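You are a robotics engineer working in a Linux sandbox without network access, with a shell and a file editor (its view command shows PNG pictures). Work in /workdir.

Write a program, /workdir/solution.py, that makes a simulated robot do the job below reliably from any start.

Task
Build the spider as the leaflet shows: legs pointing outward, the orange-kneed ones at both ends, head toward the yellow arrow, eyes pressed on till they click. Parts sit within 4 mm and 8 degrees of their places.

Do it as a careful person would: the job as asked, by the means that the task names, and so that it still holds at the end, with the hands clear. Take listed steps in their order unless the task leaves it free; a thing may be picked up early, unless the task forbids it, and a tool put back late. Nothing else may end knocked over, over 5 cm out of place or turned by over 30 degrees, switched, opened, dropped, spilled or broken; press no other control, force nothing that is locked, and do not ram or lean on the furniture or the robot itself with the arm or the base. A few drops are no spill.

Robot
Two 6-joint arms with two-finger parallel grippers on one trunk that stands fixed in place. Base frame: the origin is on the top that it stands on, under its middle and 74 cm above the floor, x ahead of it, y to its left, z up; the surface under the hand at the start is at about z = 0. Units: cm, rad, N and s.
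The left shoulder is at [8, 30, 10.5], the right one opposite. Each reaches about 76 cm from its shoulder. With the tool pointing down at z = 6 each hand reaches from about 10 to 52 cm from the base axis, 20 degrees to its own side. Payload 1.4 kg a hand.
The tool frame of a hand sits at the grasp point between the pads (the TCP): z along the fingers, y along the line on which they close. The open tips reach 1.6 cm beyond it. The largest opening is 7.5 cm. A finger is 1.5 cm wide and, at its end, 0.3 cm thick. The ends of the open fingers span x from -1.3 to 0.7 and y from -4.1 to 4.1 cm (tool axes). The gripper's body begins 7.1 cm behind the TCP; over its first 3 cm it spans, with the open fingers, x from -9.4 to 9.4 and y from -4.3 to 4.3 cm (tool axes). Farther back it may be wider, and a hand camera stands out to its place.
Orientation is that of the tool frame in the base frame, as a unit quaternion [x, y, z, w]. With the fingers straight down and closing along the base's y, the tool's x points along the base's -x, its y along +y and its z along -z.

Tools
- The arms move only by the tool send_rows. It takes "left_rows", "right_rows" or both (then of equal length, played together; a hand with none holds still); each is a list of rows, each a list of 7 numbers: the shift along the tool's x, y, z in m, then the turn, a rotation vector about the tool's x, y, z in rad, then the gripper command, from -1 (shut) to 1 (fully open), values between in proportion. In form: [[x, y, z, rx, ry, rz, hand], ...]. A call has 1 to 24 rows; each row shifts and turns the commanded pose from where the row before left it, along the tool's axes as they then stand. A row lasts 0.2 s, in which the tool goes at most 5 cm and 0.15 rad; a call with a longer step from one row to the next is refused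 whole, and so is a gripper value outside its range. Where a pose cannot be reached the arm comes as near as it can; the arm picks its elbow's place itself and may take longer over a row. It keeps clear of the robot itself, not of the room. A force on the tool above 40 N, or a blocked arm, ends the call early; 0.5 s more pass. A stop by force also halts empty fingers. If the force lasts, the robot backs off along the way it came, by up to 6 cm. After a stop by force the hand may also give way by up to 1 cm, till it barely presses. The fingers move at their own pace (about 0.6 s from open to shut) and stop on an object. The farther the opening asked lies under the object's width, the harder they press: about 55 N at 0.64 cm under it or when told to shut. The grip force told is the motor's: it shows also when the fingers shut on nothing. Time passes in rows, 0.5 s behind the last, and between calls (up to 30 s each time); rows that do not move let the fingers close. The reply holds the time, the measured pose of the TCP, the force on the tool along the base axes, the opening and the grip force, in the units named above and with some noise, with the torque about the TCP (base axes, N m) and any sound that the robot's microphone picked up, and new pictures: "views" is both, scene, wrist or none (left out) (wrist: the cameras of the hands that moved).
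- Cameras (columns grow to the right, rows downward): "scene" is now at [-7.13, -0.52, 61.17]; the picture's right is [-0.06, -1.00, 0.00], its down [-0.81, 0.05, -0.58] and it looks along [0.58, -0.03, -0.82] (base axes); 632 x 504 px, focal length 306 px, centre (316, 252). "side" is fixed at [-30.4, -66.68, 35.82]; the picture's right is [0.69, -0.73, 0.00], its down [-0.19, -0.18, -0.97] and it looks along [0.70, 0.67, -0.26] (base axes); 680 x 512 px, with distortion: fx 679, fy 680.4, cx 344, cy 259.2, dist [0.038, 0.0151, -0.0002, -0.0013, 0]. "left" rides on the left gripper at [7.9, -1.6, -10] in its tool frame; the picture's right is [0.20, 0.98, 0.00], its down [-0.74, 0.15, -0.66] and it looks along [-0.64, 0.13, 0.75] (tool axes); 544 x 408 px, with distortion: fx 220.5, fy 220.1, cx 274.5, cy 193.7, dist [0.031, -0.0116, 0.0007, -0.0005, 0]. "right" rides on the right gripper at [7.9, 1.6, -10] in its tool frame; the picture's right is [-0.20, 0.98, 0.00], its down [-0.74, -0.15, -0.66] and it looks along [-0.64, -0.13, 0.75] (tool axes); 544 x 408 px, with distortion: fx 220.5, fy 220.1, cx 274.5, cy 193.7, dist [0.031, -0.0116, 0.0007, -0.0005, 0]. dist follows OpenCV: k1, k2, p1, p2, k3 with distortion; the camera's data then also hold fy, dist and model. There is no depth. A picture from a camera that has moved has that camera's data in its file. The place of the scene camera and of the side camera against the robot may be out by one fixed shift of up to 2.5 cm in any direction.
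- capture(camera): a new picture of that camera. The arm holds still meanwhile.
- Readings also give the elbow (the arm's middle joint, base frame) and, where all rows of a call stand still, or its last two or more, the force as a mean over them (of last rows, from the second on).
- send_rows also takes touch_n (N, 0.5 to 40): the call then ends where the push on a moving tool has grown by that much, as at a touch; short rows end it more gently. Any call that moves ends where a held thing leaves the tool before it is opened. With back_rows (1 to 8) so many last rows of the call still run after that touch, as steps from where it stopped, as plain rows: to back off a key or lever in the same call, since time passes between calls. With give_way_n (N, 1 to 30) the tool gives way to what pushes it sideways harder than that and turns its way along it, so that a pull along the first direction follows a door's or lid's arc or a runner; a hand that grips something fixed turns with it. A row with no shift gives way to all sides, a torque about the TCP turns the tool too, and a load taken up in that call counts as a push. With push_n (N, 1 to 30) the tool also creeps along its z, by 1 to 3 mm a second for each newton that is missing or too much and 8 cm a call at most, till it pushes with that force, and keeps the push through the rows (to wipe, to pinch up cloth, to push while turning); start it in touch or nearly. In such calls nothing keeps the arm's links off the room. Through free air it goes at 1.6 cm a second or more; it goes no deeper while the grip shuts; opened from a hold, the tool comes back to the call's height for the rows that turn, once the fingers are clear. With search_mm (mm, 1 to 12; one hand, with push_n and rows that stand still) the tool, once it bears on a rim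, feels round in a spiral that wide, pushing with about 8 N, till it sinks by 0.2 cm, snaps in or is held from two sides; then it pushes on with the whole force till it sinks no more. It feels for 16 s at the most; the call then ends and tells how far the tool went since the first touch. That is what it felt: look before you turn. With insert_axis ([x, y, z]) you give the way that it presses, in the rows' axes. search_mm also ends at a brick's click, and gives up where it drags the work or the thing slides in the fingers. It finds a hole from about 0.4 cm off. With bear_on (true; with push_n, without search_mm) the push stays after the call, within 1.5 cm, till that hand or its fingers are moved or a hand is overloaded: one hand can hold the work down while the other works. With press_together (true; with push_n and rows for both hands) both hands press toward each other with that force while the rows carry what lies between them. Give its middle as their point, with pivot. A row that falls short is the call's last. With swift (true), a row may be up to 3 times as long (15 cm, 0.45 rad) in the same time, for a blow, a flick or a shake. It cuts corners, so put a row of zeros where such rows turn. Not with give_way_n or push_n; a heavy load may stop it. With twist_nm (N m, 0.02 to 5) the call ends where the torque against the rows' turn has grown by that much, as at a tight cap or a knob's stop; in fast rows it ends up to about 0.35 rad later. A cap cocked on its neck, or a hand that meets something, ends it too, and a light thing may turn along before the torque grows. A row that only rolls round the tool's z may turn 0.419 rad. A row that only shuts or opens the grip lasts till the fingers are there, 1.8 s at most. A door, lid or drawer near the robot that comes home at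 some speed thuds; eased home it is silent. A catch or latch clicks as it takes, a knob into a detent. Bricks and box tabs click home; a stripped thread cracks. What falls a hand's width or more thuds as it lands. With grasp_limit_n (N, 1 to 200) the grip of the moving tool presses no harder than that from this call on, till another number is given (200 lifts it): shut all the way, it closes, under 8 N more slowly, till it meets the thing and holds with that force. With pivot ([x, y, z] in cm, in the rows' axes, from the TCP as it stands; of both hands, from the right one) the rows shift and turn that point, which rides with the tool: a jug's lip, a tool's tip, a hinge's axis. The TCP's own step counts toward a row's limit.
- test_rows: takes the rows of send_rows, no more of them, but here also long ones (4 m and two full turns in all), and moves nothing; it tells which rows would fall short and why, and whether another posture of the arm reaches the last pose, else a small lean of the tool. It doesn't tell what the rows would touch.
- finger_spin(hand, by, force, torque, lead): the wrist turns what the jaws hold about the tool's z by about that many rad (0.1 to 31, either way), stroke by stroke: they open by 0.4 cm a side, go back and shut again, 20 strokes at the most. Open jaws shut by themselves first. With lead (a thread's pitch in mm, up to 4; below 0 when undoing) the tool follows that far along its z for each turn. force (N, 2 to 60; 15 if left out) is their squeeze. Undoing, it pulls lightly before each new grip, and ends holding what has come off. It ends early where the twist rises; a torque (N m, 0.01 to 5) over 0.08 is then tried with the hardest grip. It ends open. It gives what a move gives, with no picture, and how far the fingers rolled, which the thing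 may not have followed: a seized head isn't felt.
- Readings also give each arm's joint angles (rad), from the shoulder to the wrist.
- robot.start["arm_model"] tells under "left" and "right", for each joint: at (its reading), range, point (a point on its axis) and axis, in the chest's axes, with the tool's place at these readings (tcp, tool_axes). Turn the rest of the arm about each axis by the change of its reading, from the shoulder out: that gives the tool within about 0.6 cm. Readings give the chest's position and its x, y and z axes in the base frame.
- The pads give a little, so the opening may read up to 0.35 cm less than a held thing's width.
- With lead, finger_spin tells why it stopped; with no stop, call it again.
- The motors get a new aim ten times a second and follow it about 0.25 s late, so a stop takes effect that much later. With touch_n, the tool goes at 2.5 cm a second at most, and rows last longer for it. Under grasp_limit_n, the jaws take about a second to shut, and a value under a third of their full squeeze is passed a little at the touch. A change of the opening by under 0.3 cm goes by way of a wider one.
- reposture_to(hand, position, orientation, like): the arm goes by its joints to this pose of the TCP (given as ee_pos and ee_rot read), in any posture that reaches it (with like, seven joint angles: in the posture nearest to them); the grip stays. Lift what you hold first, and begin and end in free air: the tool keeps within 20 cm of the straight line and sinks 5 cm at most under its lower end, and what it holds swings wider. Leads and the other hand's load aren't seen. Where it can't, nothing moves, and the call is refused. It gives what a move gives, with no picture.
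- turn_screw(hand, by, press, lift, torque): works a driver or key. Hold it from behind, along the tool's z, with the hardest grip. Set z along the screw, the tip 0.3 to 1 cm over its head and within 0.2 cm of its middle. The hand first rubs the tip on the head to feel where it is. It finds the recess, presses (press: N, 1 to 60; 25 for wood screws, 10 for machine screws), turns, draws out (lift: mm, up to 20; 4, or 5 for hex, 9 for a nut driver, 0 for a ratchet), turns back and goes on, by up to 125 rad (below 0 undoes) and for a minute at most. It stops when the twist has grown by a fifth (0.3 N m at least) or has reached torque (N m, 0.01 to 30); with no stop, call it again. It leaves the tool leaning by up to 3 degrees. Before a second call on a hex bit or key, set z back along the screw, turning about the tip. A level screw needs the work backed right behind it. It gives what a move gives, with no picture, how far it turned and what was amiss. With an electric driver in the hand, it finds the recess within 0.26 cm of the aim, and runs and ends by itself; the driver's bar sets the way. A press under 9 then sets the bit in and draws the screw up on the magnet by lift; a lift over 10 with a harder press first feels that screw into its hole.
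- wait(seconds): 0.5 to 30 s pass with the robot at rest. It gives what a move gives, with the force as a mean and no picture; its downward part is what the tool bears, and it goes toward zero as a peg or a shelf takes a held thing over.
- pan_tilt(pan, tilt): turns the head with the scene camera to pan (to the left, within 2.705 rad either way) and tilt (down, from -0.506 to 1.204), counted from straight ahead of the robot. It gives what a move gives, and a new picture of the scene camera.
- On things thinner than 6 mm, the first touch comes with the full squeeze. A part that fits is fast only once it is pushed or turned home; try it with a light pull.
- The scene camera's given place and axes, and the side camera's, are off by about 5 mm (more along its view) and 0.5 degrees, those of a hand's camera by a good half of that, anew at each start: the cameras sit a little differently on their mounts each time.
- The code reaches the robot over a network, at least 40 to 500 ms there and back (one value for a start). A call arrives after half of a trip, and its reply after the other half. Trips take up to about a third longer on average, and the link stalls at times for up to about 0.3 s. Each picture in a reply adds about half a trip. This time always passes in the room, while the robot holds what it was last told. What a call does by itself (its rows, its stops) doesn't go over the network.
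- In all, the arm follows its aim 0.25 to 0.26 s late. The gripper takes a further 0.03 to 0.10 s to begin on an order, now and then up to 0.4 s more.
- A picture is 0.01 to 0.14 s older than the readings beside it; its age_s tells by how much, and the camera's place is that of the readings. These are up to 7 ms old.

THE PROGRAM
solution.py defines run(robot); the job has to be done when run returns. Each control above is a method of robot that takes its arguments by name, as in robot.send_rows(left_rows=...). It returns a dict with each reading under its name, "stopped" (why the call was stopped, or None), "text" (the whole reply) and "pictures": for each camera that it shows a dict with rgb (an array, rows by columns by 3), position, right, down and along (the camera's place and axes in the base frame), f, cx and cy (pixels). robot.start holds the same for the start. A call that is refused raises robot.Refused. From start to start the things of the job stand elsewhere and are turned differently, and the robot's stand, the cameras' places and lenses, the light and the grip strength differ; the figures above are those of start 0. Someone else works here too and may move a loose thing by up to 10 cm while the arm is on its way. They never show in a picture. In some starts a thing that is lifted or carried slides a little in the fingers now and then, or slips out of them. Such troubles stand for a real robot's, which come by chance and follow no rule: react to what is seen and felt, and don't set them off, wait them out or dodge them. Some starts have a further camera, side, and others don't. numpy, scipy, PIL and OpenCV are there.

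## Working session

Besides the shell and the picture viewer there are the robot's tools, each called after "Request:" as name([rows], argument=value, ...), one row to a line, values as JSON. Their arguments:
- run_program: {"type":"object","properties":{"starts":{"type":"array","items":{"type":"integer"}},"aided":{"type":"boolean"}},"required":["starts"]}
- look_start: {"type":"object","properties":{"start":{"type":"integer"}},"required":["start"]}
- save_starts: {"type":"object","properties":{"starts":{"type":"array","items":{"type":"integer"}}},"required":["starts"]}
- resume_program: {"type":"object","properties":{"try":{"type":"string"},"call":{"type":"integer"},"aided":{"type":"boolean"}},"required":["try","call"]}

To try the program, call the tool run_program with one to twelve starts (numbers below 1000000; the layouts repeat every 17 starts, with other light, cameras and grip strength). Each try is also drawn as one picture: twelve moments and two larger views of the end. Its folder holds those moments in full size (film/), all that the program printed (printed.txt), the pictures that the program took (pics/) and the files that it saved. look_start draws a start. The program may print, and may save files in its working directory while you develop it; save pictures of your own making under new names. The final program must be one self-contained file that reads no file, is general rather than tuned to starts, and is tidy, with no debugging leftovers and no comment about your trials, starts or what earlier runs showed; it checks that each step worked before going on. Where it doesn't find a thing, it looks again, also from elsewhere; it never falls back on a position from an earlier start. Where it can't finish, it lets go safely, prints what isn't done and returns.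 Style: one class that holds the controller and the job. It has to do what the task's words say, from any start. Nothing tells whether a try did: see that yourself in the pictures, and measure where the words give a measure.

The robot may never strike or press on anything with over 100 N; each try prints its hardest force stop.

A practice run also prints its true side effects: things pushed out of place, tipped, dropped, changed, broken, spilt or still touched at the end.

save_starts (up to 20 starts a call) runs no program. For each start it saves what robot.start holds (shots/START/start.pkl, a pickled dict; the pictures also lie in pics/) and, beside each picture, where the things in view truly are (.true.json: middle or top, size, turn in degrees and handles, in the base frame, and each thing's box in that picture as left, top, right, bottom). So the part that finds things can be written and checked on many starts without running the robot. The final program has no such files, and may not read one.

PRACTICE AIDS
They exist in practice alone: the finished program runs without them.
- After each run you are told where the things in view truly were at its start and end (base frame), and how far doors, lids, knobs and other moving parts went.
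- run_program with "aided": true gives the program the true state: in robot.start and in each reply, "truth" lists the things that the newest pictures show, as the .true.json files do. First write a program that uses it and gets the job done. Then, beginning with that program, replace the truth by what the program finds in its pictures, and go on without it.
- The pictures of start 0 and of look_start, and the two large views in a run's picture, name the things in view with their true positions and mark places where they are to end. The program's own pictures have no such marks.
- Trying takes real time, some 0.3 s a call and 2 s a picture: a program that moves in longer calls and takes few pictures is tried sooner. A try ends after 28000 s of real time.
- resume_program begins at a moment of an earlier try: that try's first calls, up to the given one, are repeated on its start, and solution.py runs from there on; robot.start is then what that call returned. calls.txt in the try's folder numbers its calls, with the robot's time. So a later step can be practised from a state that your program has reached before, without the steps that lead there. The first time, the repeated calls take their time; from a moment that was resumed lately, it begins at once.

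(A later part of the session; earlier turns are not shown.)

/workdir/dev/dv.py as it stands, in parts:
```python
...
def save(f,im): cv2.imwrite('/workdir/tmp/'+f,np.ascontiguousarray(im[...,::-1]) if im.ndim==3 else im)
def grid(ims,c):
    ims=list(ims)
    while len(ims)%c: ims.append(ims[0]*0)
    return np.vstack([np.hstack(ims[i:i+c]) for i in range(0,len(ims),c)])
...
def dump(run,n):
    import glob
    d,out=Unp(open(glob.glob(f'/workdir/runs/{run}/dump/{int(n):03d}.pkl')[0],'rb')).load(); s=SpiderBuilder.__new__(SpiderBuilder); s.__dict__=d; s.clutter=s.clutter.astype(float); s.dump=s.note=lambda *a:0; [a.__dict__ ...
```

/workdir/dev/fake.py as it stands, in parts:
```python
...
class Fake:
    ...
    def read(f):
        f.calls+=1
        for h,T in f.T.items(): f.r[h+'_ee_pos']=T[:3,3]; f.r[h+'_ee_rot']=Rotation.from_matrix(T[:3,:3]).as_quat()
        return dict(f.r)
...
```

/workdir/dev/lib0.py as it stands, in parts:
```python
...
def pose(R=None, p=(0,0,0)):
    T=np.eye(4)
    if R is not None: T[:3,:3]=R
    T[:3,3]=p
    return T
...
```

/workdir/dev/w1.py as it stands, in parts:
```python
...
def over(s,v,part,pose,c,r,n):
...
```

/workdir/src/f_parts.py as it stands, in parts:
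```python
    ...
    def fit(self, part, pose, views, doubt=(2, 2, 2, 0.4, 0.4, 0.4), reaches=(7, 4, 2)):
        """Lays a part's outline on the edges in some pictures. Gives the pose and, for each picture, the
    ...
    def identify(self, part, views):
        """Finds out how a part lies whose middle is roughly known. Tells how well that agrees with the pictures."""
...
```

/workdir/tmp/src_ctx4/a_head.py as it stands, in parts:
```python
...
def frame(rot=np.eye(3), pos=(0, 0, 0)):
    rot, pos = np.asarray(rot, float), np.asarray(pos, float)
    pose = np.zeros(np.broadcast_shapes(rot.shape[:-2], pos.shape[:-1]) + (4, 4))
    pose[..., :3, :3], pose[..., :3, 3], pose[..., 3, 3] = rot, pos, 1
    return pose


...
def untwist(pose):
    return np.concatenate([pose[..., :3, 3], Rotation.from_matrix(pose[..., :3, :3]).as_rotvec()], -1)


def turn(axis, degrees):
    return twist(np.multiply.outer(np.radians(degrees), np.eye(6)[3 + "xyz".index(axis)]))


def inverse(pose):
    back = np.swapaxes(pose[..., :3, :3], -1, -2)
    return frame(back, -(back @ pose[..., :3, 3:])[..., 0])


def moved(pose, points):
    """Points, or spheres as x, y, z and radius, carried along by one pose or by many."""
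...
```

```bash
cd /workdir/src; cat h_job.py z_run.py x_dev.py x_res0.py; cat ../dev/ed.py ../dev/lg.sh ../dev/dv.py
```

```text
    # ---------------------------------------------------------------------------- handling

    def locate(self, part, views, doubt, tries=1):
        """Corrects a part's pose, which is good to so many cm and rad, from some pictures. Tells whether they show it."""
        doubt, pivot = np.repeat(doubt, 3), frame(pos=part.shape.centre)
        best, pose = 0, part.pose
        for spread in np.linspace(0, 3, tries):
            start = part.pose @ pivot @ twist(self.random.normal(size=6) * doubt * spread) @ inverse(pivot)
            found, tally = self.fit(part, start, views, doubt)
            if self.agreement(tally) > best + 0.03:
                best, pose = self.agreement(tally), found
            if best > 0.7:
                break
        self.dump("locate", views, part, doubt, pose, best)  #DEV
        if best > 0.45:
            part.pose = pose
        return best > 0.45

    def lost(self, part, how):
        """Forgets where a part is, so that it is looked for anew, and gives the trouble to raise."""
        self.parts = [other for other in self.parts if other is not part]
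        self.last_seen = moved(part.pose, part.shape.centre)[0]
        return RuntimeError(f"the {part.shape.name} {how}")

    def pick(self, move):
        """Takes hold of a part, after a look at whether it is still there."""
        arm, part = move.arm, move.part
        way_in = self.joints(arm, part.pose @ move.grasp @ shift(z=[-BACK, -BACK / 2, 0]))
        spare = next((spare for spare in (1.6, 1.2, 0.9)
                      if self.room(arm, way_in, self.obstacles(arm, part), move.width + spare).min() > spare / 3), LET_GO)
        self.set_fingers(arm, move.width + spare)
        self.travel(arm, way_in[0])
        self.nudge(arm)
        if not self.locate(part, [self.look(arm)], (0.12, 0.02), tries=4):
            raise self.lost(part, "is no longer where it was")
        self.ease(arm, part.pose @ move.grasp)
        for _ in range(3):
            error = (part.pose @ move.grasp - self.tool(arm))[:3, 3]
            self.note("at grasp", error)  #DEV
            if norm(error) < 0.13:
                break
            self.nudge(arm, error)
        self.set_fingers(arm, 0)
        self.note("grip", self.opening(arm), move.width)  #DEV
        if abs(self.opening(arm) - move.width) > 0.25 + 0.06 * move.width:
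            arm.mishaps.append(way_in[1])
            self.let_go(arm, max(move.width, self.opening(arm)))
            raise self.lost(part, "has escaped the fingers")
        arm.part, arm.grip, part.studied = part, inverse(move.grasp), False

    def shove(self, part):
        arm, first, last = self.plan_shove(part)
        self.note("SHOVE", arm.name, first[:3, 3], last[:3, 3])  #DEV
        self.set_fingers(arm, 0)
        self.travel(arm, self.joints(arm, first))
        self.nudge(arm)
        self.ease(arm, last, calm=2, rocking=0.6)
        part.pose, part.studied = frame(pos=0.8 * (last - first)[:3, 3]) @ part.pose, False
        self.slide(arm, first)
        self.park(arm)

    def let_go(self, arm, width):
        arm.part = None
        self.set_fingers(arm, width + LET_GO)
        self.ease(arm, self.aimed(arm) @ shift(z=-BACK), calm=0, rocking=0.6)

    @staticmethod
    def above(arm, goal, height):
        return shift(z=height) @ goal @ inverse(arm.grip)

    def track(self, arm, watchers, doubt):
        """Finds out how a part sits in the fingers."""
        views = [self.look(watcher) for watcher in watchers]
        part = arm.part
        part.pose = self.tool(arm) @ arm.grip
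        if not self.locate(part, views, doubt, tries=25):
            raise RuntimeError(f"the {part.shape.name} is not to be made out in the fingers")
        arm.grip = inverse(self.tool(arm)) @ part.pose
        return views

    def watch(self, arm, goal):
        """Takes the other hand's camera to where it sees a socket across the view of this hand's."""
        target = goal[:3, 3] + UP
        watcher, along = self.other(arm), unit((target - (self.tool(arm) @ arm.mount)[:3, 3])[:2])

        def across(q):
            return -3 * (unit((target - (self.forward(watcher, q) @ watcher.mount)[:, :3, 3])[:, :2]) @ along) ** 2

        arm.claimed = self.joints(arm, self.above(arm, goal, 0) @ shift(z=[0, -BACK]))
        try:
            self.face(watcher, target, 17, steep=(25, 50), part=arm.part, merit=across)
        finally:
            arm.claimed = []

    def hover(self, arm, goal):
        """Holds the part in the hand just over its socket."""
        peg = arm.part.shape.peg
        wanted, tip = shift(z=peg + HOVER) @ goal, (0, 0, 0 if arm.part.shape is EYE else -peg)
        self.ease(arm, wanted @ inverse(arm.grip))
        for tolerance in (0.07, 0.08, 0.1, 0.12):
            self.look(arm)
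            error = (moved(wanted, tip) - moved(self.tool(arm) @ arm.grip, tip))[0]
            self.note("hover", error)  #DEV
            if norm(error[:2]) < tolerance:
                return
            self.nudge(arm, error)

    def sink(self, arm, goal, depth, radii):
        """Aims the part's seat so far below its place and rubs. Tells how far above its place it has stayed,
        which is infinitely far if it has gone down beside the socket."""
        self.slide(arm, shift(z=(self.above(arm, goal, -depth) - self.aimed(arm))[2, 3]) @ self.aimed(arm), 0.3, rest=0)
        self.rub(arm, radii)
        self.look(arm)
        error = (self.tool(arm) @ arm.grip - goal)[:3, 3]
        self.note("sunk", depth, max(radii), error, self.readings[arm.name + "_ft_force"], self.clicks)  #DEV
        return error[2] if norm(error[:2]) < 0.6 else np.inf

    def push_home(self, arm, goal, depths, clicks):
        """Pushes ever harder till a part is on its seat, or an eye has clicked. Tells whether it is home."""
        for depth in depths:
            height = self.sink(arm, goal, depth, np.linspace(0.5, 0, 12))
            home = self.clicks > clicks if arm.part.shape is EYE else height < 0.1
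            if home:
                break
        self.ease(arm, self.tool(arm))
        return home

    def insert(self, arm, goal, base):
        """Brings the part in the hand over its socket, under the eyes of both hands' cameras, and pushes it home."""
        part, peg, clicks = arm.part, arm.part.shape.peg, self.clicks
        self.travel(arm, self.joints(arm, self.above(arm, goal, part.shape.lift)))
        part.pose = self.tool(arm) @ arm.grip
        self.watch(arm, goal)
        circles = np.r_[0.5, np.ones(9), 0.5, 0]
        for _ in range(5):
            views = self.track(arm, self.arms, (0.3, 0.06))
            if base:
                socket = inverse(base.pose) @ goal
                self.locate(base, views, (0.1, 0.02))
                goal = base.pose @ socket
            self.hover(arm, goal)
            if any(self.sink(arm, goal, 0.8 - peg, radius * circles) < peg - 0.4 for radius in (0.35, 0.5, 0.7)):
                break
            self.slide(arm, shift(z=1.5) @ self.aimed(arm), 0.5, rest=0)
            self.ease(arm, self.above(arm, goal, part.shape.lift), calm=6)
        else:
            raise RuntimeError(f"the {part.shape.name} doesn't find its socket")
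        if not self.push_home(arm, goal, (0.5, 1, 1.6), clicks) and part.shape is EYE:
            self.set_fingers(arm, self.opening(arm) + LET_GO)
            arm.grip = arm.grip @ shift(z=-1.25)
            self.ease(arm, self.above(arm, goal, HOVER))
            self.set_fingers(arm, LET_GO)
            self.push_home(arm, goal, (0.5, 1, 2, 3), clicks)
        part.pose = goal
        self.let_go(arm, self.opening(arm))
        part.studied = self.locate(part, [self.look(arm) for arm in self.arms], (0.2, 0.04), tries=10)
        self.note("left", untwist(inverse(goal) @ part.pose) * np.repeat([1, 57.3], 3))  #DEV

    def put_down(self, arm, pose):
        part = arm.part
        self.travel(arm, self.joints(arm, self.above(arm, pose, part.shape.lift)))
        self.track(arm, [arm], (0.1, 0.03))
        self.ease(arm, self.above(arm, pose, 0))
        part.pose = pose
        self.let_go(arm, self.opening(arm))

    def shed(self, arm):
        """Lowers the part in a hand as far as there is room, and lets go."""
        path = self.joints(arm, shift(z=-np.arange(0, 60, 0.3)) @ self.tool(arm))
        free = (self.leeway(arm, path) > 0) & (self.room(arm, np.nan_to_num(path), self.obstacles(arm)) > 0)
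        self.follow(arm, path[:max(free.argmin(), 1)], pace=1)
        arm.part.pose = self.tool(arm) @ arm.grip
        self.let_go(arm, self.opening(arm))

    def deliver(self, arm, stop, base):
        """Lifts the part in a hand and takes it to a stop. Where that fails twice, any other stop will do."""
        part = arm.part
        for attempt in range(5):
            try:
                if self.room(arm, self.posture(arm)[None], self.obstacles(arm))[0] < 0.7:
                    self.slide(arm, shift(z=3) @ self.tool(arm), 0.7)
                self.park(self.other(arm))
                stop = self.refuge(arm) if attempt > 1 else stop
                return self.insert(arm, stop.pose, base) if stop.socket else self.put_down(arm, stop.pose)
            except self.troubles as trouble:
                if not arm.part:
                    raise
                print(trouble)
                self.note("TROUBLE", trouble)  #DEV
                self.readings, part.pose = self.robot.wait(seconds=1.5), self.tool(arm) @ arm.grip
                if self.opening(arm) < 0.3:
                    arm.part = None
                    raise self.lost(part, "has slipped out of the fingers")
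        self.shed(arm)
        raise self.lost(part, "had to be let go")

    # ----------------------------------------------------------------------------- the job

    def base(self, step):
        return self.steps[-3].part if step.shape is EYE else None

    def goal(self, step):
        return (self.base(step).pose if step.shape is EYE else self.board) @ step.socket

    def in_place(self, step, part):
        error = untwist(inverse(self.goal(step)) @ part.pose)
        lean = angle(part.pose[:3, 2], UP) / 3 if step.shape is EYE else np.degrees(norm(error[3:]))
        return part.studied and norm(error[:3]) < 0.33 and lean < 7 and (step.clicked or step.shape is not EYE)

    def loose(self, shape):
        """The parts of a kind that aren't built in yet, each of them with its pose made sure of."""
        if self.missing(shape):
            near, self.last_seen = self.last_seen, None
            self.survey(near)
        parts = [part for part in self.parts if part.shape is shape and all(step.part is not part for step in self.steps)]
        if not parts:
            raise RuntimeError(f"no {shape.name} is to be seen")
        for part in parts:
            if not part.studied and not self.study(part):
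                raise self.lost(part, "is no longer where it was")
        return parts

    def advance(self, step):
        """Makes one move toward getting a step of the leaflet done. Gives the part once it is seen in its place."""
        parts = self.loose(step.shape)
        for part in parts:
            if self.in_place(step, part):
                return part
        for arm in self.arms:
            self.park(arm)
        move, clicks = self.plan(parts, self.goal(step)), self.clicks
        if move is None:
            self.shove(parts[0])
            raise self.lost(parts[0], "had to be pushed out of a corner")
        self.note("move", move)  #DEV
        self.pick(move)
        try:
            self.deliver(move.arm, move.stop, self.base(step))
        finally:
            step.clicked = self.clicks > clicks
        self.park(self.other(move.arm))
        move.part.studied = self.in_place(step, move.part)
        return move.part if move.part.studied else None

    def complete(self, step):
        """Moves on, and starts over after any trouble, till a step is done."""
        self.setbacks = 0
        for _ in range(24):
            try:
                step.part = self.advance(step)
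            except self.troubles as trouble:
                print(trouble)
                self.setbacks += 1
            if step.part:
                return
            if any(arm.part for arm in self.arms):
                break
        raise RuntimeError(f"the {step.shape.name} can't be put in its place")

    def withdraw(self):
        """Empties both hands and takes them clear of the work."""
        for arm in self.arms * 2:
            try:
                if arm.part:
                    self.shed(arm)
                self.park(arm)
            except self.troubles as trouble:
                print(trouble)

    def build(self):
        try:
            self.raise_arms()
            self.get_bearings()
            for step in self.steps:
                self.complete(step)
        except self.troubles as trouble:
            print(trouble)
        if self.board is not None:
            self.withdraw()
        undone = [step.shape.name for step in self.steps if not step.part]
        print("Not put in place: " + ", ".join(undone) if undone else "The spider is built.")


def run(robot):
    SpiderBuilder(robot).build()


import pickle,time,copy,traceback,os
np.set_printoptions(precision=2,suppress=True,linewidth=200)
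SHAPES={x.name:x for x in (*LEGS,ABDOMEN,HEAD,EYE)}
class Pick(pickle.Pickler):
    def persistent_id(s,o):
        if isinstance(o,Record) and SHAPES.get(getattr(o,'name',None)) is o: return o.name
class Dev(SpiderBuilder):
    n=0
    def log(s,*a):
        with open('log.txt','a') as f: print('%.0f'%s.readings['time'],*a,file=f)
    def note(s,tag,*a):
        if tag=='move':
            m=a[0]; a=(m.part.shape.name,m.arm.name,'cost %.1f w%.1f'%(m.cost,m.width),m.part.pose[:3,3],'tilt %.0f'%angle(m.part.pose[:3,2],UP),'>',m.stop.pose[:3,3],'tool %.0f>%.0f'%(angle((m.part.pose@m.grasp)[:3,2],-UP),angle((m.stop.pose@m.grasp)[:3,2],-UP)),m.stop.last)
            s.log('MOVE',*a); return
        s.log('  ',tag,*[np.round(x,2) if isinstance(x,(list,float)) else x for x in a])
    def dump(s,tag,*a):
        Dev.n+=1; d=dict(s.__dict__); d['robot']=d['troubles']=None; d['readings']={k:v for k,v in s.readings.items() if k!='pictures'}
        d['clutter']=s.clutter.astype('f2')
        os.makedirs('dump',exist_ok=True)
        with open('dump/%03d.pkl'%Dev.n,'wb') as f: Pick(f).dump((d,(tag,)+a))
        if tag=='locate':
            v,p,_,pose,best=a; s.log('     #%d'%Dev.n,'locate',p.shape.name,'%.2f'%best,[x.play for x in v],untwist(inverse(p.pose)@pose)*np.repeat([1,57.3],3))
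        else: s.log('     #%d'%Dev.n,tag)
    def identify(s,p,v):
        a=super().identify(p,v); s.log('     identify',p.shape.name,len(v),'%.2f'%a,moved(p.pose,p.shape.centre)[0].round(1),'tilt %.0f'%angle(p.pose[:3,2],UP)); return a
    def send(s,*a,**k):
        try: super().send(*a,**k)
        finally:
            for l in s.readings['text'].split('\n'):
                if not l.startswith(('left_','right_','time','chest','head pan','stops so far')) and l.strip() and 'joints allow' not in l: s.log('  TEXT',l[:300])
    def look(s,arm):
        c=s.robot.capture
        class R:
            def capture(_,**k):
                r=c(**k)
                if 'heard' in r['text']: s.log('  CAPTURE',r['text'])
                return r
        keep,s.robot=s.robot,R()
        try: return super().look(arm)
        finally: s.robot=keep
    def advance(s,step):
        try: return super().advance(step)
        except Exception as e: s.log('TROUBLE',e if type(e) is RuntimeError else traceback.format_exc()); s.dump('trouble'); raise
def run(robot):
    s=Dev(robot)
    try: s.build()
    except Exception: s.log(traceback.format_exc()); s.dump('crash'); print('CRASH')
    s.log('cpu',time.process_time())
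class Unp(pickle.Unpickler):
    def persistent_load(s,n): return SHAPES[n]
def resume(robot,run,n):
    d,out=Unp(open(f'/workdir/runs/{run}/dump/{n:03d}.pkl','rb')).load(); s=Dev.__new__(Dev); s.__dict__=d; s.clutter=s.clutter.astype(float); s.robot=robot; s.troubles=(RuntimeError,robot.Refused); return s
def crop(s,v,c,r,n=260):
    z=np.array(c)-v.pose[:3,3]; d=norm(z); z/=d; a=unit(np.cross(z,[0,0,1.])); b=np.cross(z,a)
    g=np.linspace(-r,r,n); X=np.array(c)+g[None,:,None]*a+g[:,None,None]*b
    uv=s.project(v,X).astype('f4'); im=cv2.remap(v.rgb,uv[...,0],uv[...,1],cv2.INTER_CUBIC)
    return (255*(im/255.)**.6).astype('u1')
FILM=[]
def snap(s,c,r,arms=None):
    keep=[(a.slack,a.read) for a in s.arms]
    FILM.append(np.vstack([crop(s,s.look(a),c,r) for a in arms or s.arms])); F=FILM+[FILM[0]*0]*(-len(FILM)%5)
    cv2.imwrite('strip.png',np.vstack([np.hstack(F[i:i+5]) for i in range(0,len(F),5)])[...,::-1])
    for a,k in zip(s.arms,keep): a.slack,a.read=k
def grasp_of(s,arm,part):
    g=inverse(part.pose)@s.aimed(arm)@shift(z=BACK); return part.shape.grasps[norm(untwist(inverse(g)@part.shape.grasps)*np.repeat([1,5],3),axis=1).argmin()]
def sub(f,*pairs):
    f='/workdir/src/'+f; t=open(f).read()
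    for a,b in zip(pairs[::2],pairs[1::2]):
        assert t.count(a)==1,(t.count(a),a)
        t=t.replace(a,b)
    open(f,'w').write(t)
def method(f,name,new):
    import re
    f='/workdir/src/'+f; t=open(f).read()
    m=re.search(r'(    @staticmethod\n)?    def '+name+r'\(.*?\n\n(?=    [@d#]|\n|\Z)',t,re.S); assert m,name
    open(f,'w').write(t[:m.start()]+(new.strip('\n')+'\n\n' if new.strip() else '')+t[m.end():])
#!/bin/bash
# lg.sh runglob : troubles and non-leg moves
for f in /workdir/runs/$1/log.txt; do echo "== $(echo $f | cut -d/ -f4) moves $(grep -c MOVE $f) hover $(grep -c hover $f) sunk $(grep -c sunk $f) $(tail -1 $f)"; grep -E "MOVE (abd|head|eye)|MOVE.*False|TROUBLE|SHOVE|TEXT|CAPTURE|Error" $f | grep -v "stops so far" | tr -s ' ' | sed 's/\[ /[/g; s/\(\.[0-9]\)[0-9]/\1/g; s/MOVE //; s/cost //' | cut -c1-${2:-130}; done
import sys,pickle,time; sys.path.insert(0,'/workdir')
from solution import *
import solution
np.set_printoptions(precision=2,suppress=True,linewidth=170)
def load(run,f='out.pkl'):
    d,out=pickle.load(open(f'/workdir/runs/{run}/{f}','rb')); s=SpiderBuilder.__new__(SpiderBuilder); s.__dict__=d; return s,out
def save(f,im): cv2.imwrite('/workdir/tmp/'+f,np.ascontiguousarray(im[...,::-1]) if im.ndim==3 else im)
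def grid(ims,c):
    ims=list(ims)
    while len(ims)%c: ims.append(ims[0]*0)
    return np.vstack([np.hstack(ims[i:i+c]) for i in range(0,len(ims),c)])
def dots(im,uv,c=(0,255,0),r=1):
    for p in uv.reshape(-1,2): cv2.circle(im,tuple(int(a) for a in np.rint(p*8)),int(r*8),c,-1,cv2.LINE_AA,3)
    return im
PAL=np.array([[230,230,230],[0,0,0],[255,0,0],[255,140,0],[255,255,0],[130,60,220],[150,170,110],[0,160,200]],'u1')
def crop(s,v,c,r,n=240,img=None):
    z=np.array(c)-v.pose[:3,3]; d=norm(z); z/=d; a=unit(np.cross(z,[0,0,1.])); b=np.cross(z,a)
    g=np.linspace(-r,r,n); X=np.array(c)+g[None,:,None]*a+g[:,None,None]*b
    uv=s.project(v,X).astype('f4'); im=cv2.remap(v.rgb if img is None else img,uv[...,0],uv[...,1],cv2.INTER_CUBIC)
    im=(255*(im/255.)**.7).astype('u1')
    cv2.putText(im,'d%.0f az%.0f el%.0f'%(d,np.degrees(np.arctan2(-z[1],-z[0])),np.degrees(np.arcsin(-z[2]))),(3,12),0,.4,(255,0,0),1); return im
class Unp(pickle.Unpickler):
    def persistent_load(s,n): return {x.name:x for x in (*LEGS,ABDOMEN,HEAD,EYE)}[n]
def dump(run,n):
    import glob
    d,out=Unp(open(glob.glob(f'/workdir/runs/{run}/dump/{int(n):03d}.pkl')[0],'rb')).load(); s=SpiderBuilder.__new__(SpiderBuilder); s.__dict__=d; s.clutter=s.clutter.astype(float); s.dump=s.note=lambda *a:0; [a.__dict__.setdefault('mishaps',[]) for a in s.arms]; return s,out[1:]
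```

```bash
cd /workdir/dev; ./lg.sh '025_start37' 150 | head -50; cat y2.py y8.py w1.py
```

```text
== 025_start37 moves 26 hover 69 sunk 54 5033 cpu 1423.212735602
289 abdomen right 21.5 w5.7 [30.4 -31.7 2.8] tilt 0 > [45.1 -1.0 3.4] tool 15>15 True
953 SHOVE left [12.5 27.8 2.8] [13.3 36.5 2.8]
1004 TROUBLE the head had to be pushed out of a corner
1059 head left 40.8 w3.8 [15. 39.7 2.3 ] tilt 80 > [37.2 45.8 1.3] tool 20>14 False
1083 TEXT left hand out of reach, approached as far as the arm can: row 9 (row 9: the arm would meet the robot's body; short by 0.5 cm and 0.07 rad)
1083 TROUBLE the left arm stopped: out of reach
1091 head left 58.0 w3.8 [15.1 39.6 2.4 ] tilt 81 > [14.7 11.8 1.3] tool 21>14 False
1136 TEXT left hand out of reach, approached as far as the arm can: row 9 (row 9: the arm would meet the robot's body; short by 0.5 cm and 0.07 rad)
1136 TROUBLE the left arm stopped: out of reach
1144 head left 60.0 w1.1 [15.2 39.6 2.4] tilt 82 > [13.4 6.2 2.2] tool 19>6 False
1232 head left 30.6 w3.8 [13.3 6.5 2. ] tilt 81 > [29.2 47.0 1.6 ] tool 43>37 False
1331 head left 25.7 w4.8 [29.2 46.4 2.1 ] tilt 19 > [28.2 -0.2 3.6] tool 11>30 True
1577 TROUBLE the head doesn't find its socket
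1794 TROUBLE the head doesn't find its socket
1850 TROUBLE the head is no longer where it was
1913 head left 59.8 w4.8 [12.1 7.3 3.0] tilt 151 > [35.7 44.2 3.1] tool 16>15 False
2012 head left 45.1 w4.8 [35.8 44.0 3.2] tilt 151 > [32.6 45.9 3.1] tool 29>30 False
2130 head left 25.6 w4.8 [32.9 45.9 3.3] tilt 150 > [15.2 16.2 1.7] tool 30>35 False
2246 head right 9.4 w4.8 [15.2 16.2 1.6] tilt 84 > [28.2 -0.2 3.6] tool 39>45 True
2375 TROUBLE the eye is no longer where it was
2425 eye left 3.7 w1.6 [30.3 28.5 1.2] tilt 0 > [28.2 -1.4 6.3 ] tool 30>30 True
2478 TEXT heard: snap
2499 SHOVE left [31.0 16.2 2.2] [21.2 15.4 2.2]
2548 TROUBLE the eye had to be pushed out of a corner
2600 SHOVE left [30.3 18.0 1.9] [19.0 16.2 1.9]
2658 TROUBLE the eye had to be pushed out of a corner
2716 SHOVE right [25.5 18.4 1.8] [15.8 17.6 1.8]
2775 TROUBLE the eye had to be pushed out of a corner
2827 SHOVE left [21.2 17.7 2.4] [10.4 12.9 2.4]
2884 TROUBLE the eye had to be pushed out of a corner
2941 SHOVE left [15.8 19.6 2.5] [12.1 9.8 2.5]
2990 TROUBLE the eye had to be pushed out of a corner
3051 SHOVE left [18.4 14.4 2.0] [7.8 13.4 2.0]
3102 TROUBLE the eye had to be pushed out of a corner
3158 SHOVE left [13.9 15.4 2.1] [15.8 4.5 2.1]
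3213 TROUBLE the eye had to be pushed out of a corner
3275 SHOVE left [15.4 5.7 2.2] [21.1 15.2 2.2]
3336 TROUBLE the eye had to be pushed out of a corner
3392 SHOVE left [14.8 11.8 2.1] [25.4 16.8 2.1]
3446 TROUBLE the eye had to be pushed out of a corner
3507 SHOVE left [21.8 15.1 2.0] [18.2 10.6 2.0]
3558 TROUBLE the eye had to be pushed out of a corner
3617 SHOVE left [18.0 13.5 1.8] [17.7 2.0 1.8]
3671 TROUBLE the eye had to be pushed out of a corner
3727 SHOVE left [15.1 6.3 1.9] [20.3 15.3 1.9]
3783 TROUBLE the eye had to be pushed out of a corner
3832 SHOVE left [21.5 15.5 1.8] [10.7 15.4 1.8]
3883 TROUBLE the eye had to be pushed out of a corner
3949 SHOVE left [20.9 17.8 1.8] [11.6 14.8 1.8]
from dv import *
import glob,re
for f in sorted(glob.glob('/workdir/runs/%s/log.txt'%sys.argv[1])):
    L=open(f).read().split('\n'); run=f.split('/')[3]
    for a,b in zip(L,L[1:]):
        m=re.search(r'#(\d+) study',a)
        if m and 'identify '+sys.argv[2] in b and float(b.split()[4])>.45:
            s,(V,p)=dump(run,m[1]); g=s.identify(p,V); c=frame(pos=p.shape.centre)
            o=[s.fit(p,p.pose@c@turn(ax,d)@inverse(c),V,reaches=(7,5,3,2))[1].sum(0) for ax,d in (('z',0),('x' if p.shape is EYE else 'z',180))]
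            print(run[-2:],m[1],len(V),'was',b.split()[4],'now %.2f'%g,'tilt %.0f'%angle(p.pose[:3,2],UP),'yaw %.0f'%np.degrees(untwist(inverse(s.board)@p.pose)[5]),*o)
from dv import *
for k in sys.argv[3:]:
    s,_=dump(sys.argv[1],k); a=s.arms[sys.argv[2]=='right']; q=s.posture(a); m=np.min; got=[]
    np.min=lambda x,**k:(got.append(np.ravel(x)),m(x,**k))[1]
    s.room(a,q[None],s.obstacles(a)); np.min=m
    print(np.degrees(q).round(),'read',np.degrees(a.read).round(),s.tool(a)[:3,3],s.opening(a),'own off body fing fixed tips',got[-1]); print(s.spine(a,q)[-3:].ravel(),(s.tool(a)@a.mount)[:3,3])
# w1.py run r n n n : overlay around the part's origin
from dv import *
import os
run,r=sys.argv[1],float(sys.argv[2]); ims=[]; n=330
def over(s,v,part,pose,c,r,n):
    P,N,C=s.showing_edges(v,part,pose); im=crop(s,v,c,r,n)
    z=c-v.pose[:3,3]; d=norm(z); z/=d; a=unit(np.cross(z,[0,0,1.])); b=np.cross(z,a)
    f=lambda X:(((X-v.pose[:3,3])@np.c_[a,b])/((X-v.pose[:3,3])@z)[:,None]*d/r+1)/2*(n-1)
    dots(im,f(moved(pose,s.outline(v,part.shape,pose)[0])),(0,120,255),.5)
    if len(P):
        g,ok=s.match_edges(v,s.project(v,moved(pose,P)),N,C,2); ok&=abs(g)<1.5; uv=f(moved(pose,P)); dots(im,uv[ok],r=.8); dots(im,uv[~ok],(255,0,255),.8)
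    for S,h in [(x,.45) for x in LEG_SOCKETS]+[(HEAD_SOCKET,.56),(ABDOMEN_SOCKET,.675)]: dots(im,f(moved(s.board@S,square(h,0))),(255,0,0),1)
    return im
for k in sys.argv[3:]:
    s,(V,p,doubt,pose,best)=dump(run,k)
    if "REFIT" in os.environ: [setattr(v,"labels",s.colours(v)) for v in V]; p0=pose; pose,t=s.fit(p,pose,V,doubt); print(k,best,t.tolist(),untwist(inverse(p0)@pose)*np.repeat([10,57.3],3))
    for v in V: ims.append(over(s,v,p,pose,moved(pose,(0,0,-1) if r<4 and p.shape is not EYE else p.shape.centre)[0],r,n)); cv2.putText(ims[-1],'#%s %s'%(k,v.camera),(3,n-5),0,.4,(255,0,0),1)
save('a.png',grid(ims,min(4,len(ims))))
```

```bash
cd /workdir/dev; awk '$1>1225 && $1<1420' ../runs/025_start37/log.txt | cut -c1-150; python y2.py '025_start37' head; grep -n "trouble" ../runs/025_start37/log.txt | head -4
```

```text
1232 MOVE head left cost 30.6 w3.8 [13.39  6.59  2.  ] tilt 81 > [29.24 47.03  1.6 ] tool 43>37 False
1250      #42 locate head 0.81 [0.03] [ 0.03  0.01 -0.11  0.29 -0.37  0.05]
1256    at grasp [-0.14  0.01 -0.03]
1260    at grasp [ 0.05 -0.11  0.1 ]
1263    at grasp [-0.05  0.03 -0.05]
1265    grip 3.66 3.8
1277      #43 locate head 0.72 [0.1] [-0.05  0.07 -0.05  2.77  1.09 -1.53]
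1310      #44 study
1310      identify head 3 0.36 [29.1 46.   3.5] tilt 18
1324      #45 study
1324      identify head 5 0.61 [29.1 46.   3.5] tilt 19
1331 MOVE head left cost 25.7 w4.8 [29.26 46.49  2.1 ] tilt 19 > [28.26 -0.27  3.65] tool 11>30 True
1349      #46 locate head 0.71 [0.1] [-0.06  0.11 -0.06 -0.35  0.56 -0.09]
1355    at grasp [-0.14  0.11  0.05]
1358    at grasp [ 0.01 -0.01  0.03]
1360    grip 4.59 4.75
1378      #47 locate head 0.66 [0.03, 0.03] [-0.01 -0.01  0.1   0.11 -0.58 -0.4 ]
1384    hover [-0.23  0.   -0.18]
1388    hover [-0.22  0.01 -0.16]
1392    hover [-0.23  0.02 -0.13]
1396    hover [-0.17  0.02 -0.11]
1404    sunk -0.8 0.35 [ 0.18 -0.02  2.06] [-2.5  1.1  4.3] 0
1409    sunk -0.8 0.5 [ 0.17 -0.02  2.03] [-2.  -1.4  3. ] 0
1414    sunk -0.8 0.7 [ 0.16 -0.03  2.02] [-3.8 -1.7  4.5] 0
1419      #48 locate head 0.63 [0.03, 0.03] [ 0.04  0.03 -0.01  0.64 -0.94  0.89]
37 2 3 was 0.69 now 0.69 tilt 80 yaw -60 [270 381] [197 390]
37 3 5 was 0.70 now 0.70 tilt 80 yaw -60 [465 652] [352 697]
37 34 3 was 0.75 now 0.75 tilt 80 yaw -74 [254 326] [207 376]
37 41 3 was 0.77 now 0.77 tilt 81 yaw 132 [298 372] [239 427]
37 45 5 was 0.61 now 0.61 tilt 19 yaw -105 [440 718] [598 736]
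37 62 3 was 0.78 now 0.78 tilt 151 yaw -37 [280 355] [201 410]
37 65 3 was 0.76 now 0.76 tilt 151 yaw 36 [316 406] [243 481]
37 68 3 was 0.72 now 0.72 tilt 151 yaw 37 [361 496] [237 414]
37 69 5 was 0.74 now 0.74 tilt 150 yaw 38 [597 792] [386 768]
37 72 3 was 0.70 now 0.70 tilt 84 yaw -85 [357 512] [174 379]
37 73 5 was 0.69 now 0.69 tilt 84 yaw -84 [559 804] [314 640]
146:1004      #32 trouble
155:1083      #36 trouble
160:1136      #38 trouble
271:1850      #60 trouble
```

```bash
cd /workdir/dev; cat > z1.py <<'E'
from dv import *
import importlib.util
src=open('w1.py').read(); exec(src[src.index('def over'):src.index('for k in sys')])
s,(V,p)=dump('025_start37',45); c=frame(pos=p.shape.centre); p0=p.pose.copy()
print('prior',untwist(p0)*np.repeat([1,57.3],3))
for used,reaches in ((3,(7,)),(6,(5,3)),(6,(3,2))):
    p0,t=s.fit(p,p0,V[:used],reaches=reaches); print(untwist(p0)*np.repeat([1,57.3],3),t.sum(0))
s.identify(p,V); print('found',untwist(p.pose)*np.repeat([1,57.3],3),-p.pose[2,:3])
f,t=s.fit(p,p.pose@c@turn('z',180)@inverse(c),V,reaches=(7,5,3,2)); print('flip',untwist(f)*np.repeat([1,57.3],3),-f[2,:3],t.sum(0),moved(f,p.shape.corners)[:,2].min())
m=moved(f,p.shape.centre)[0]
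save('a.png',grid([over(s,v,p,f,m,5,260) for v in V]+[over(s,v,p,p0,m,5,260) for v in V],5))
E
python z1.py
```

```text
prior [ 29.24  47.03   1.6    0.     0.   -15.96]
[ 29.26  46.97   1.47   0.2    4.1  -16.75] [ 51 441]
[ 29.23  46.78   1.81   6.72   4.42 -18.68] [149 738]
[ 29.24  46.54   1.93  15.67  -1.41 -19.29] [225 740]
found [ 29.26  46.49   2.1   -3.58 -26.9  158.88] [-0.01  0.33 -0.94]
flip [ 29.24  46.45   2.05  18.62  -2.49 -19.5 ] [ 0.01 -0.32 -0.95] [598 736] 0.1533407919955978
```

View /workdir/tmp/a.png

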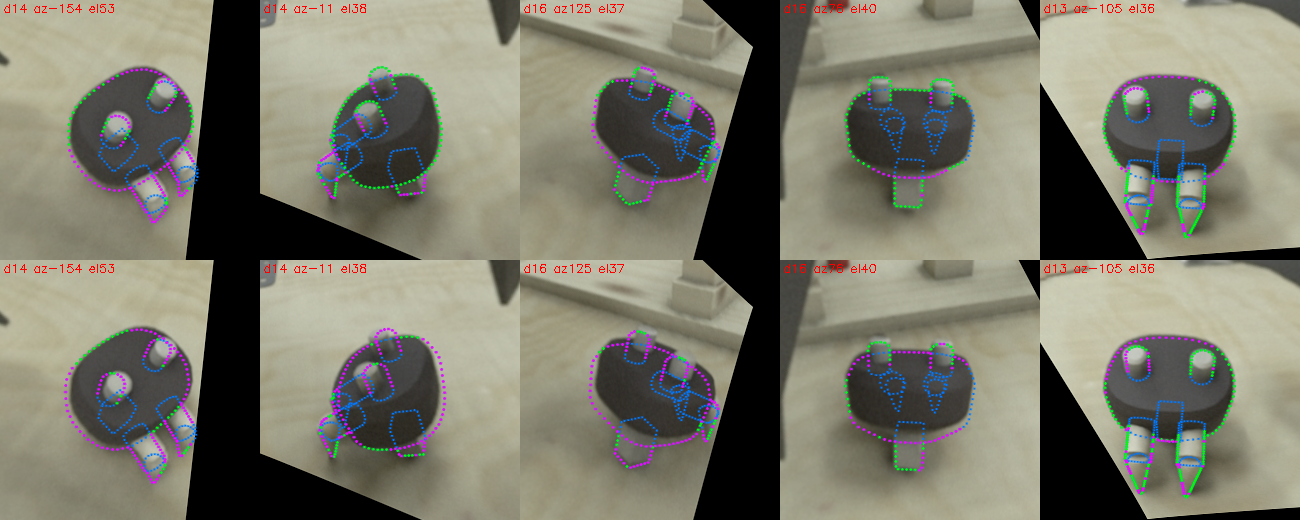

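```bash
cd /workdir/dev; python y8.py 025_start37 left 36 38; awk '$1>1055 && $1<1140' ../runs/025_start37/log.txt | cut -c1-170; grep -h "would meet" ../runs/02*/log.txt | cut -c1-200; grep -l "would meet" ../runs/*/log.txt; cat p1.py
```

```text
[ 88. -11. 124.  86.   8. -76.] read [ 88. -12. 124.  90.   7. -79.] [13.06 41.62  5.47] 5.38 own off body fing fixed tips [ 1.74 10.87  3.    3.    0.56  2.85  1.2 ]
[ 5.58 26.94 36.82  6.61 50.21 27.15  6.58 47.87 20.12] [19.74 44.58 16.31]
[ 89. -10. 124.  87.   9. -76.] read [ 89. -11. 124.  90.   8. -78.] [13.09 41.26  5.56] 5.38 own off body fing fixed tips [ 1.47 10.8   3.    3.    0.59  2.98  1.32]
[ 5.64 27.2  36.87  6.24 50.34 26.87  6.25 47.81 19.91] [19.52 44.59 16.44]
1059 MOVE head left cost 40.8 w3.8 [15.   39.78  2.3 ] tilt 80 > [37.27 45.86  1.38] tool 20>14 False
1080      #35 locate head 0.66 [0.1] [-0.11  0.1  -0.15  0.49  1.33  0.85]
1083   TEXT left hand out of reach, approached as far as the arm can: row 9 (row 9: the arm would meet the robot's body; short by 0.5 cm and 0.017 rad)
1083 TROUBLE the left arm stopped: out of reach
1083      #36 trouble
1091 MOVE head left cost 58.0 w3.8 [15.15 39.66  2.4 ] tilt 81 > [14.74 11.87  1.38] tool 21>14 False
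1132      #37 locate head 0.65 [0.1] [-0.02  0.05 -0.07 -0.1   1.1   0.55]
1136   TEXT left hand out of reach, approached as far as the arm can: row 9 (row 9: the arm would meet the robot's body; short by 0.5 cm and 0.017 rad)
1136 TROUBLE the left arm stopped: out of reach
1136      #38 trouble
1299   TEXT left hand out of reach, approached as far as the arm can: row 7 (row 7: the arm would meet the robot's body; short by 0.4 cm and 0.035 rad)
1342   TEXT left hand out of reach, approached as far as the arm can: row 7 (row 7: the arm would meet the robot's body; short by 0.4 cm and 0.035 rad)
1365   TEXT left hand out of reach, approached as far as the arm can: row 7 (row 7: the arm would meet the robot's body; short by 0.3 cm and 0.035 rad)
1409   TEXT left hand out of reach, approached as far as the arm can: row 7 (row 7: the arm would meet the robot's body; short by 0.3 cm and 0.035 rad)
1432   TEXT left hand out of reach, approached as far as the arm can: row 7 (row 7: the arm would meet the robot's body; short by 0.4 cm and 0.035 rad)
1476   TEXT left hand out of reach, approached as far as the arm can: row 7 (row 7: the arm would meet the robot's body; short by 0.4 cm and 0.035 rad)
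1521   TEXT left hand out of reach, approached as far as the arm can: row 7 (row 7: the arm would meet the robot's body; short by 0.4 cm and 0.035 rad)
1564   TEXT left hand out of reach, approached as far as the arm can: row 7 (row 7: the arm would meet the robot's body; short by 0.3 cm and 0.035 rad)
1608   TEXT left hand out of reach, approached as far as the arm can: row 7 (row 7: the arm would meet the robot's body; short by 0.4 cm and 0.035 rad)
1651   TEXT left hand out of reach, approached as far as the arm can: row 7 (row 7: the arm would meet the robot's body; short by 0.4 cm and 0.035 rad)
1694   TEXT left hand out of reach, approached as far as the arm can: row 7 (row 7: the arm would meet the robot's body; short by 0.4 cm and 0.035 rad)
1738   TEXT left hand out of reach, approached as far as the arm can: row 7 (row 7: the arm would meet the robot's body; short by 0.4 cm and 0.035 rad)
1781   TEXT left hand out of reach, approached as far as the arm can: row 7 (row 7: the arm would meet the robot's body; short by 0.4 cm and 0.035 rad)
1825   TEXT left hand out of reach, approached as far as the arm can: row 7 (row 7: the arm would meet the robot's body; short by 0.4 cm and 0.035 rad)
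1869   TEXT left hand out of reach, approached as far as the arm can: row 7 (row 7: the arm would meet the robot's body; short by 0.4 cm and 0.035 rad)
1083   TEXT left hand out of reach, approached as far as the arm can: row 9 (row 9: the arm would meet the robot's body; short by 0.5 cm and 0.017 rad)
1136   TEXT left hand out of reach, approached as far as the arm can: row 9 (row 9: the arm would meet the robot's body; short by 0.5 cm and 0.017 rad)
../runs/024_start46/log.txt
../runs/025_start37/log.txt
# offline plan check from truth
from dv import *
import json
SH={'long spider leg':LONG_LEG,'short spider leg':SHORT_LEG,'spider abdomen':ABDOMEN,'spider head':HEAD,'spider eye':EYE}
def truth(n):
    T={}
    import glob
    for f in glob.glob(f'/workdir/shots/{n}/pics/*.true.json'):
        for t in json.load(open(f))['things']: T[(t['name'],tuple(t['centre']))]=t
    return list(T.values())
def world(n):
    from fake import Fake
    f=Fake(n); s=SpiderBuilder(f); s.raise_arms(); s.clutter+=9
    for t in truth(n):
        if t['name']=='web board': s.board=shift(*t['centre'][:2])@turn('z',t['yaw'])
        if t['name'] in SH:
            sh=SH[t['name']]; R=np.eye(4)
            if t['tilt']>20: R=sh.rests[np.argmin(abs(angle(sh.rests[:,:3,2],UP)-t['tilt']))].copy(); R[:3,3]=0
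            s.parts.append(Record(shape=sh,studied=False,pose=frame(pos=t['centre'])@turn('z',t['yaw'])@R@frame(pos=-(sh.corners.min(0)+sh.corners.max(0))/2)))
    s.find_stands(); return s
if __name__=='__main__':
  for n in map(int,sys.argv[1:]):
    s=world(n); out=[]; t0=time.time()
    for st in s.steps:
        for k in range(5):
            goal=(s.steps[9].part.pose if st.shape is EYE and s.steps[9].part else s.board@HEAD_SOCKET if st.shape is EYE else s.board)@st.socket
            P=[p for p in s.parts if p.shape is st.shape and all(x.part is not p for x in s.steps)]
            if not P: out.append('--'); break
            try: m=s.plan(P,goal)
            except RuntimeError as e: out.append('FAIL '+st.shape.name); break
            out.append('%s%s%.0f(%.0f>%.0f)%s'%(st.shape.name[0],m.arm.name[0].upper(),m.cost,angle((m.part.pose@m.grasp)[:3,2],-UP),angle((m.stop.pose@m.grasp)[:3,2],-UP),('' if st.shape is not HEAD else 'w%.1f'%m.width)+('' if m.stop.last else '..')))
            m.part.pose=m.stop.pose
            if m.stop.last: st.part=m.part; break
    print(n,' '.join(out),'%.0fs'%(time.time()-t0),flush=True)
```

```bash
cd /workdir/src; cat x_map.py; tail -12 x_t.py; ls ../runs | tail -40 | tr '\n' ' '; df -h /workdir | tail -1
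```

```text
    def raise_arms(self):
        for arm in self.arms:
            self.slide(arm, shift(z=3) @ self.tool(arm) @ turn("y", -8), pace=2, rest=0)
            self.slide(arm, shift(x=-3, z=9) @ self.tool(arm) @ turn("y", -25), pace=3, rest=0)
            self.follow(arm, [self.rest(arm)])
            self.sync(arm)

import pickle,time
def run(robot):
    s=SpiderBuilder(robot); out=[]; s.raise_arms(); rng=s.random
    def own(arm,q):
        hand,links=moved(s.forward(arm,q),s.hand_spheres(arm,7.5)),s.link_spheres(arm,q)
        return (norm(hand[:,:,None,:3]-links[:,None,:11,:3],axis=-1)-hand[:,:,3:]-links[:,None,:11,3]).min((1,2))
    def test(arm,q,tag):
        Q=np.linspace(arm.aim,q,25); P=s.forward(arm,Q); st=untwist(inverse(P[:-1])@P[1:])*np.repeat([.01,1],3)
        try: r=robot.test_rows(**{arm.name+'_rows':np.c_[st,np.ones(24)].tolist()})['text']
        except robot.Refused as e: r='refused '+str(e)
        out.append((tag,arm.name,Q,s.other(arm).aim,r))
    try:
        for arm in s.arms:
            q=rng.uniform(arm.low,arm.high,(60000,6)); q[:,0]=rng.uniform(-1.8,1.8,len(q)); T=s.forward(arm,q)
            k=(T[:,2,3]>1)&(T[:,2,2]<-.3)&(s.spine(arm,q)[:,2:,2].min(1)>6)&(T[:,0,3]>0)&(norm(s.joints(arm,T)-q,axis=1)<1e-3); q,T=q[k],T[k]; g=own(arm,q)
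            for x in q[(g<1)&(g>-3)][:70]: test(arm,x,'own')
            for x in q[(norm(T[:,:2,3],axis=1)<12)&(T[:,2,3]<25)][:25]: test(arm,x,'mast')
        s.follow(s.arms[0],[np.radians([-45,30,75,65,0,0])]); c=s.tool(s.arms[0])[:3,3]
        for x in q[(norm(T[:,:3,3]-c-(0,0,8),axis=1)<14)][:40]: test(arm,x,'other')
        print(len(out),out[0][-1],out[-1][-1])
    finally:
        s.robot=None; pickle.dump((s.__dict__,out),open('out.pkl','wb'))
    s.log('cpu',time.process_time())
def run(robot):
    s=Dev(robot); s.raise_arms(); arm=s.arms[0]; rng=np.random.default_rng(1); s.board=shift(35,0); s.clutter+=9
    N=60000; P=rng.uniform((10,20,1.5),(18,40,9),(N,3))
    T=frame(pos=P)@twist(rng.normal(size=(N,6))*(0,0,0,.4,.4,0))@turn('y',180)@turn('z',rng.uniform(0,360,N)); q=s.joints(arm,T); ok=s.leeway(arm,q)>-.04; q,T=q[ok][:3000],T[ok][:3000]
    m=np.min; got=[]; np.min=lambda a,**k:(got.append(np.array(a)),m(a,**k))[1]
    s.room(arm,q,s.obstacles(arm),5.4); np.min=m; R=got[-1].T
    ok=np.flatnonzero((R[:,0]>-2)&(R[:,0]<2)&(R[:,4:].min(1)>0))[:130]; out=[]
    s.set_fingers(arm,5.4)
    for i in ok:
        r=robot.test_rows(left_rows=[[*(untwist(inverse(s.aimed(arm))@T[i])*np.repeat([.01,1],3)),.44]]); out.append((R[i],q[i],s.leeway(arm,q[i]),r['text']))
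    pickle.dump(out,open('out.pkl','wb'))
014_start20 014_start26 015_start0 016_start0 017_start0 018_start0 019_start0 019_start11 019_start13 019_start5 020_start11 021_start5 022_start34 022_start39 022_start41 022_start43 022_start45 022_start46 022_start49 023_start18 023_start19 023_start21 023_start23 023_start25 023_start27 023_start37 024_start25 024_start30 024_start31 024_start33 024_start37 024_start41 024_start46 025_start24 025_start28 025_start32 025_start33 025_start37 025_start46 025_start60 /dev/vda        252G   11G   71G  14% /
```

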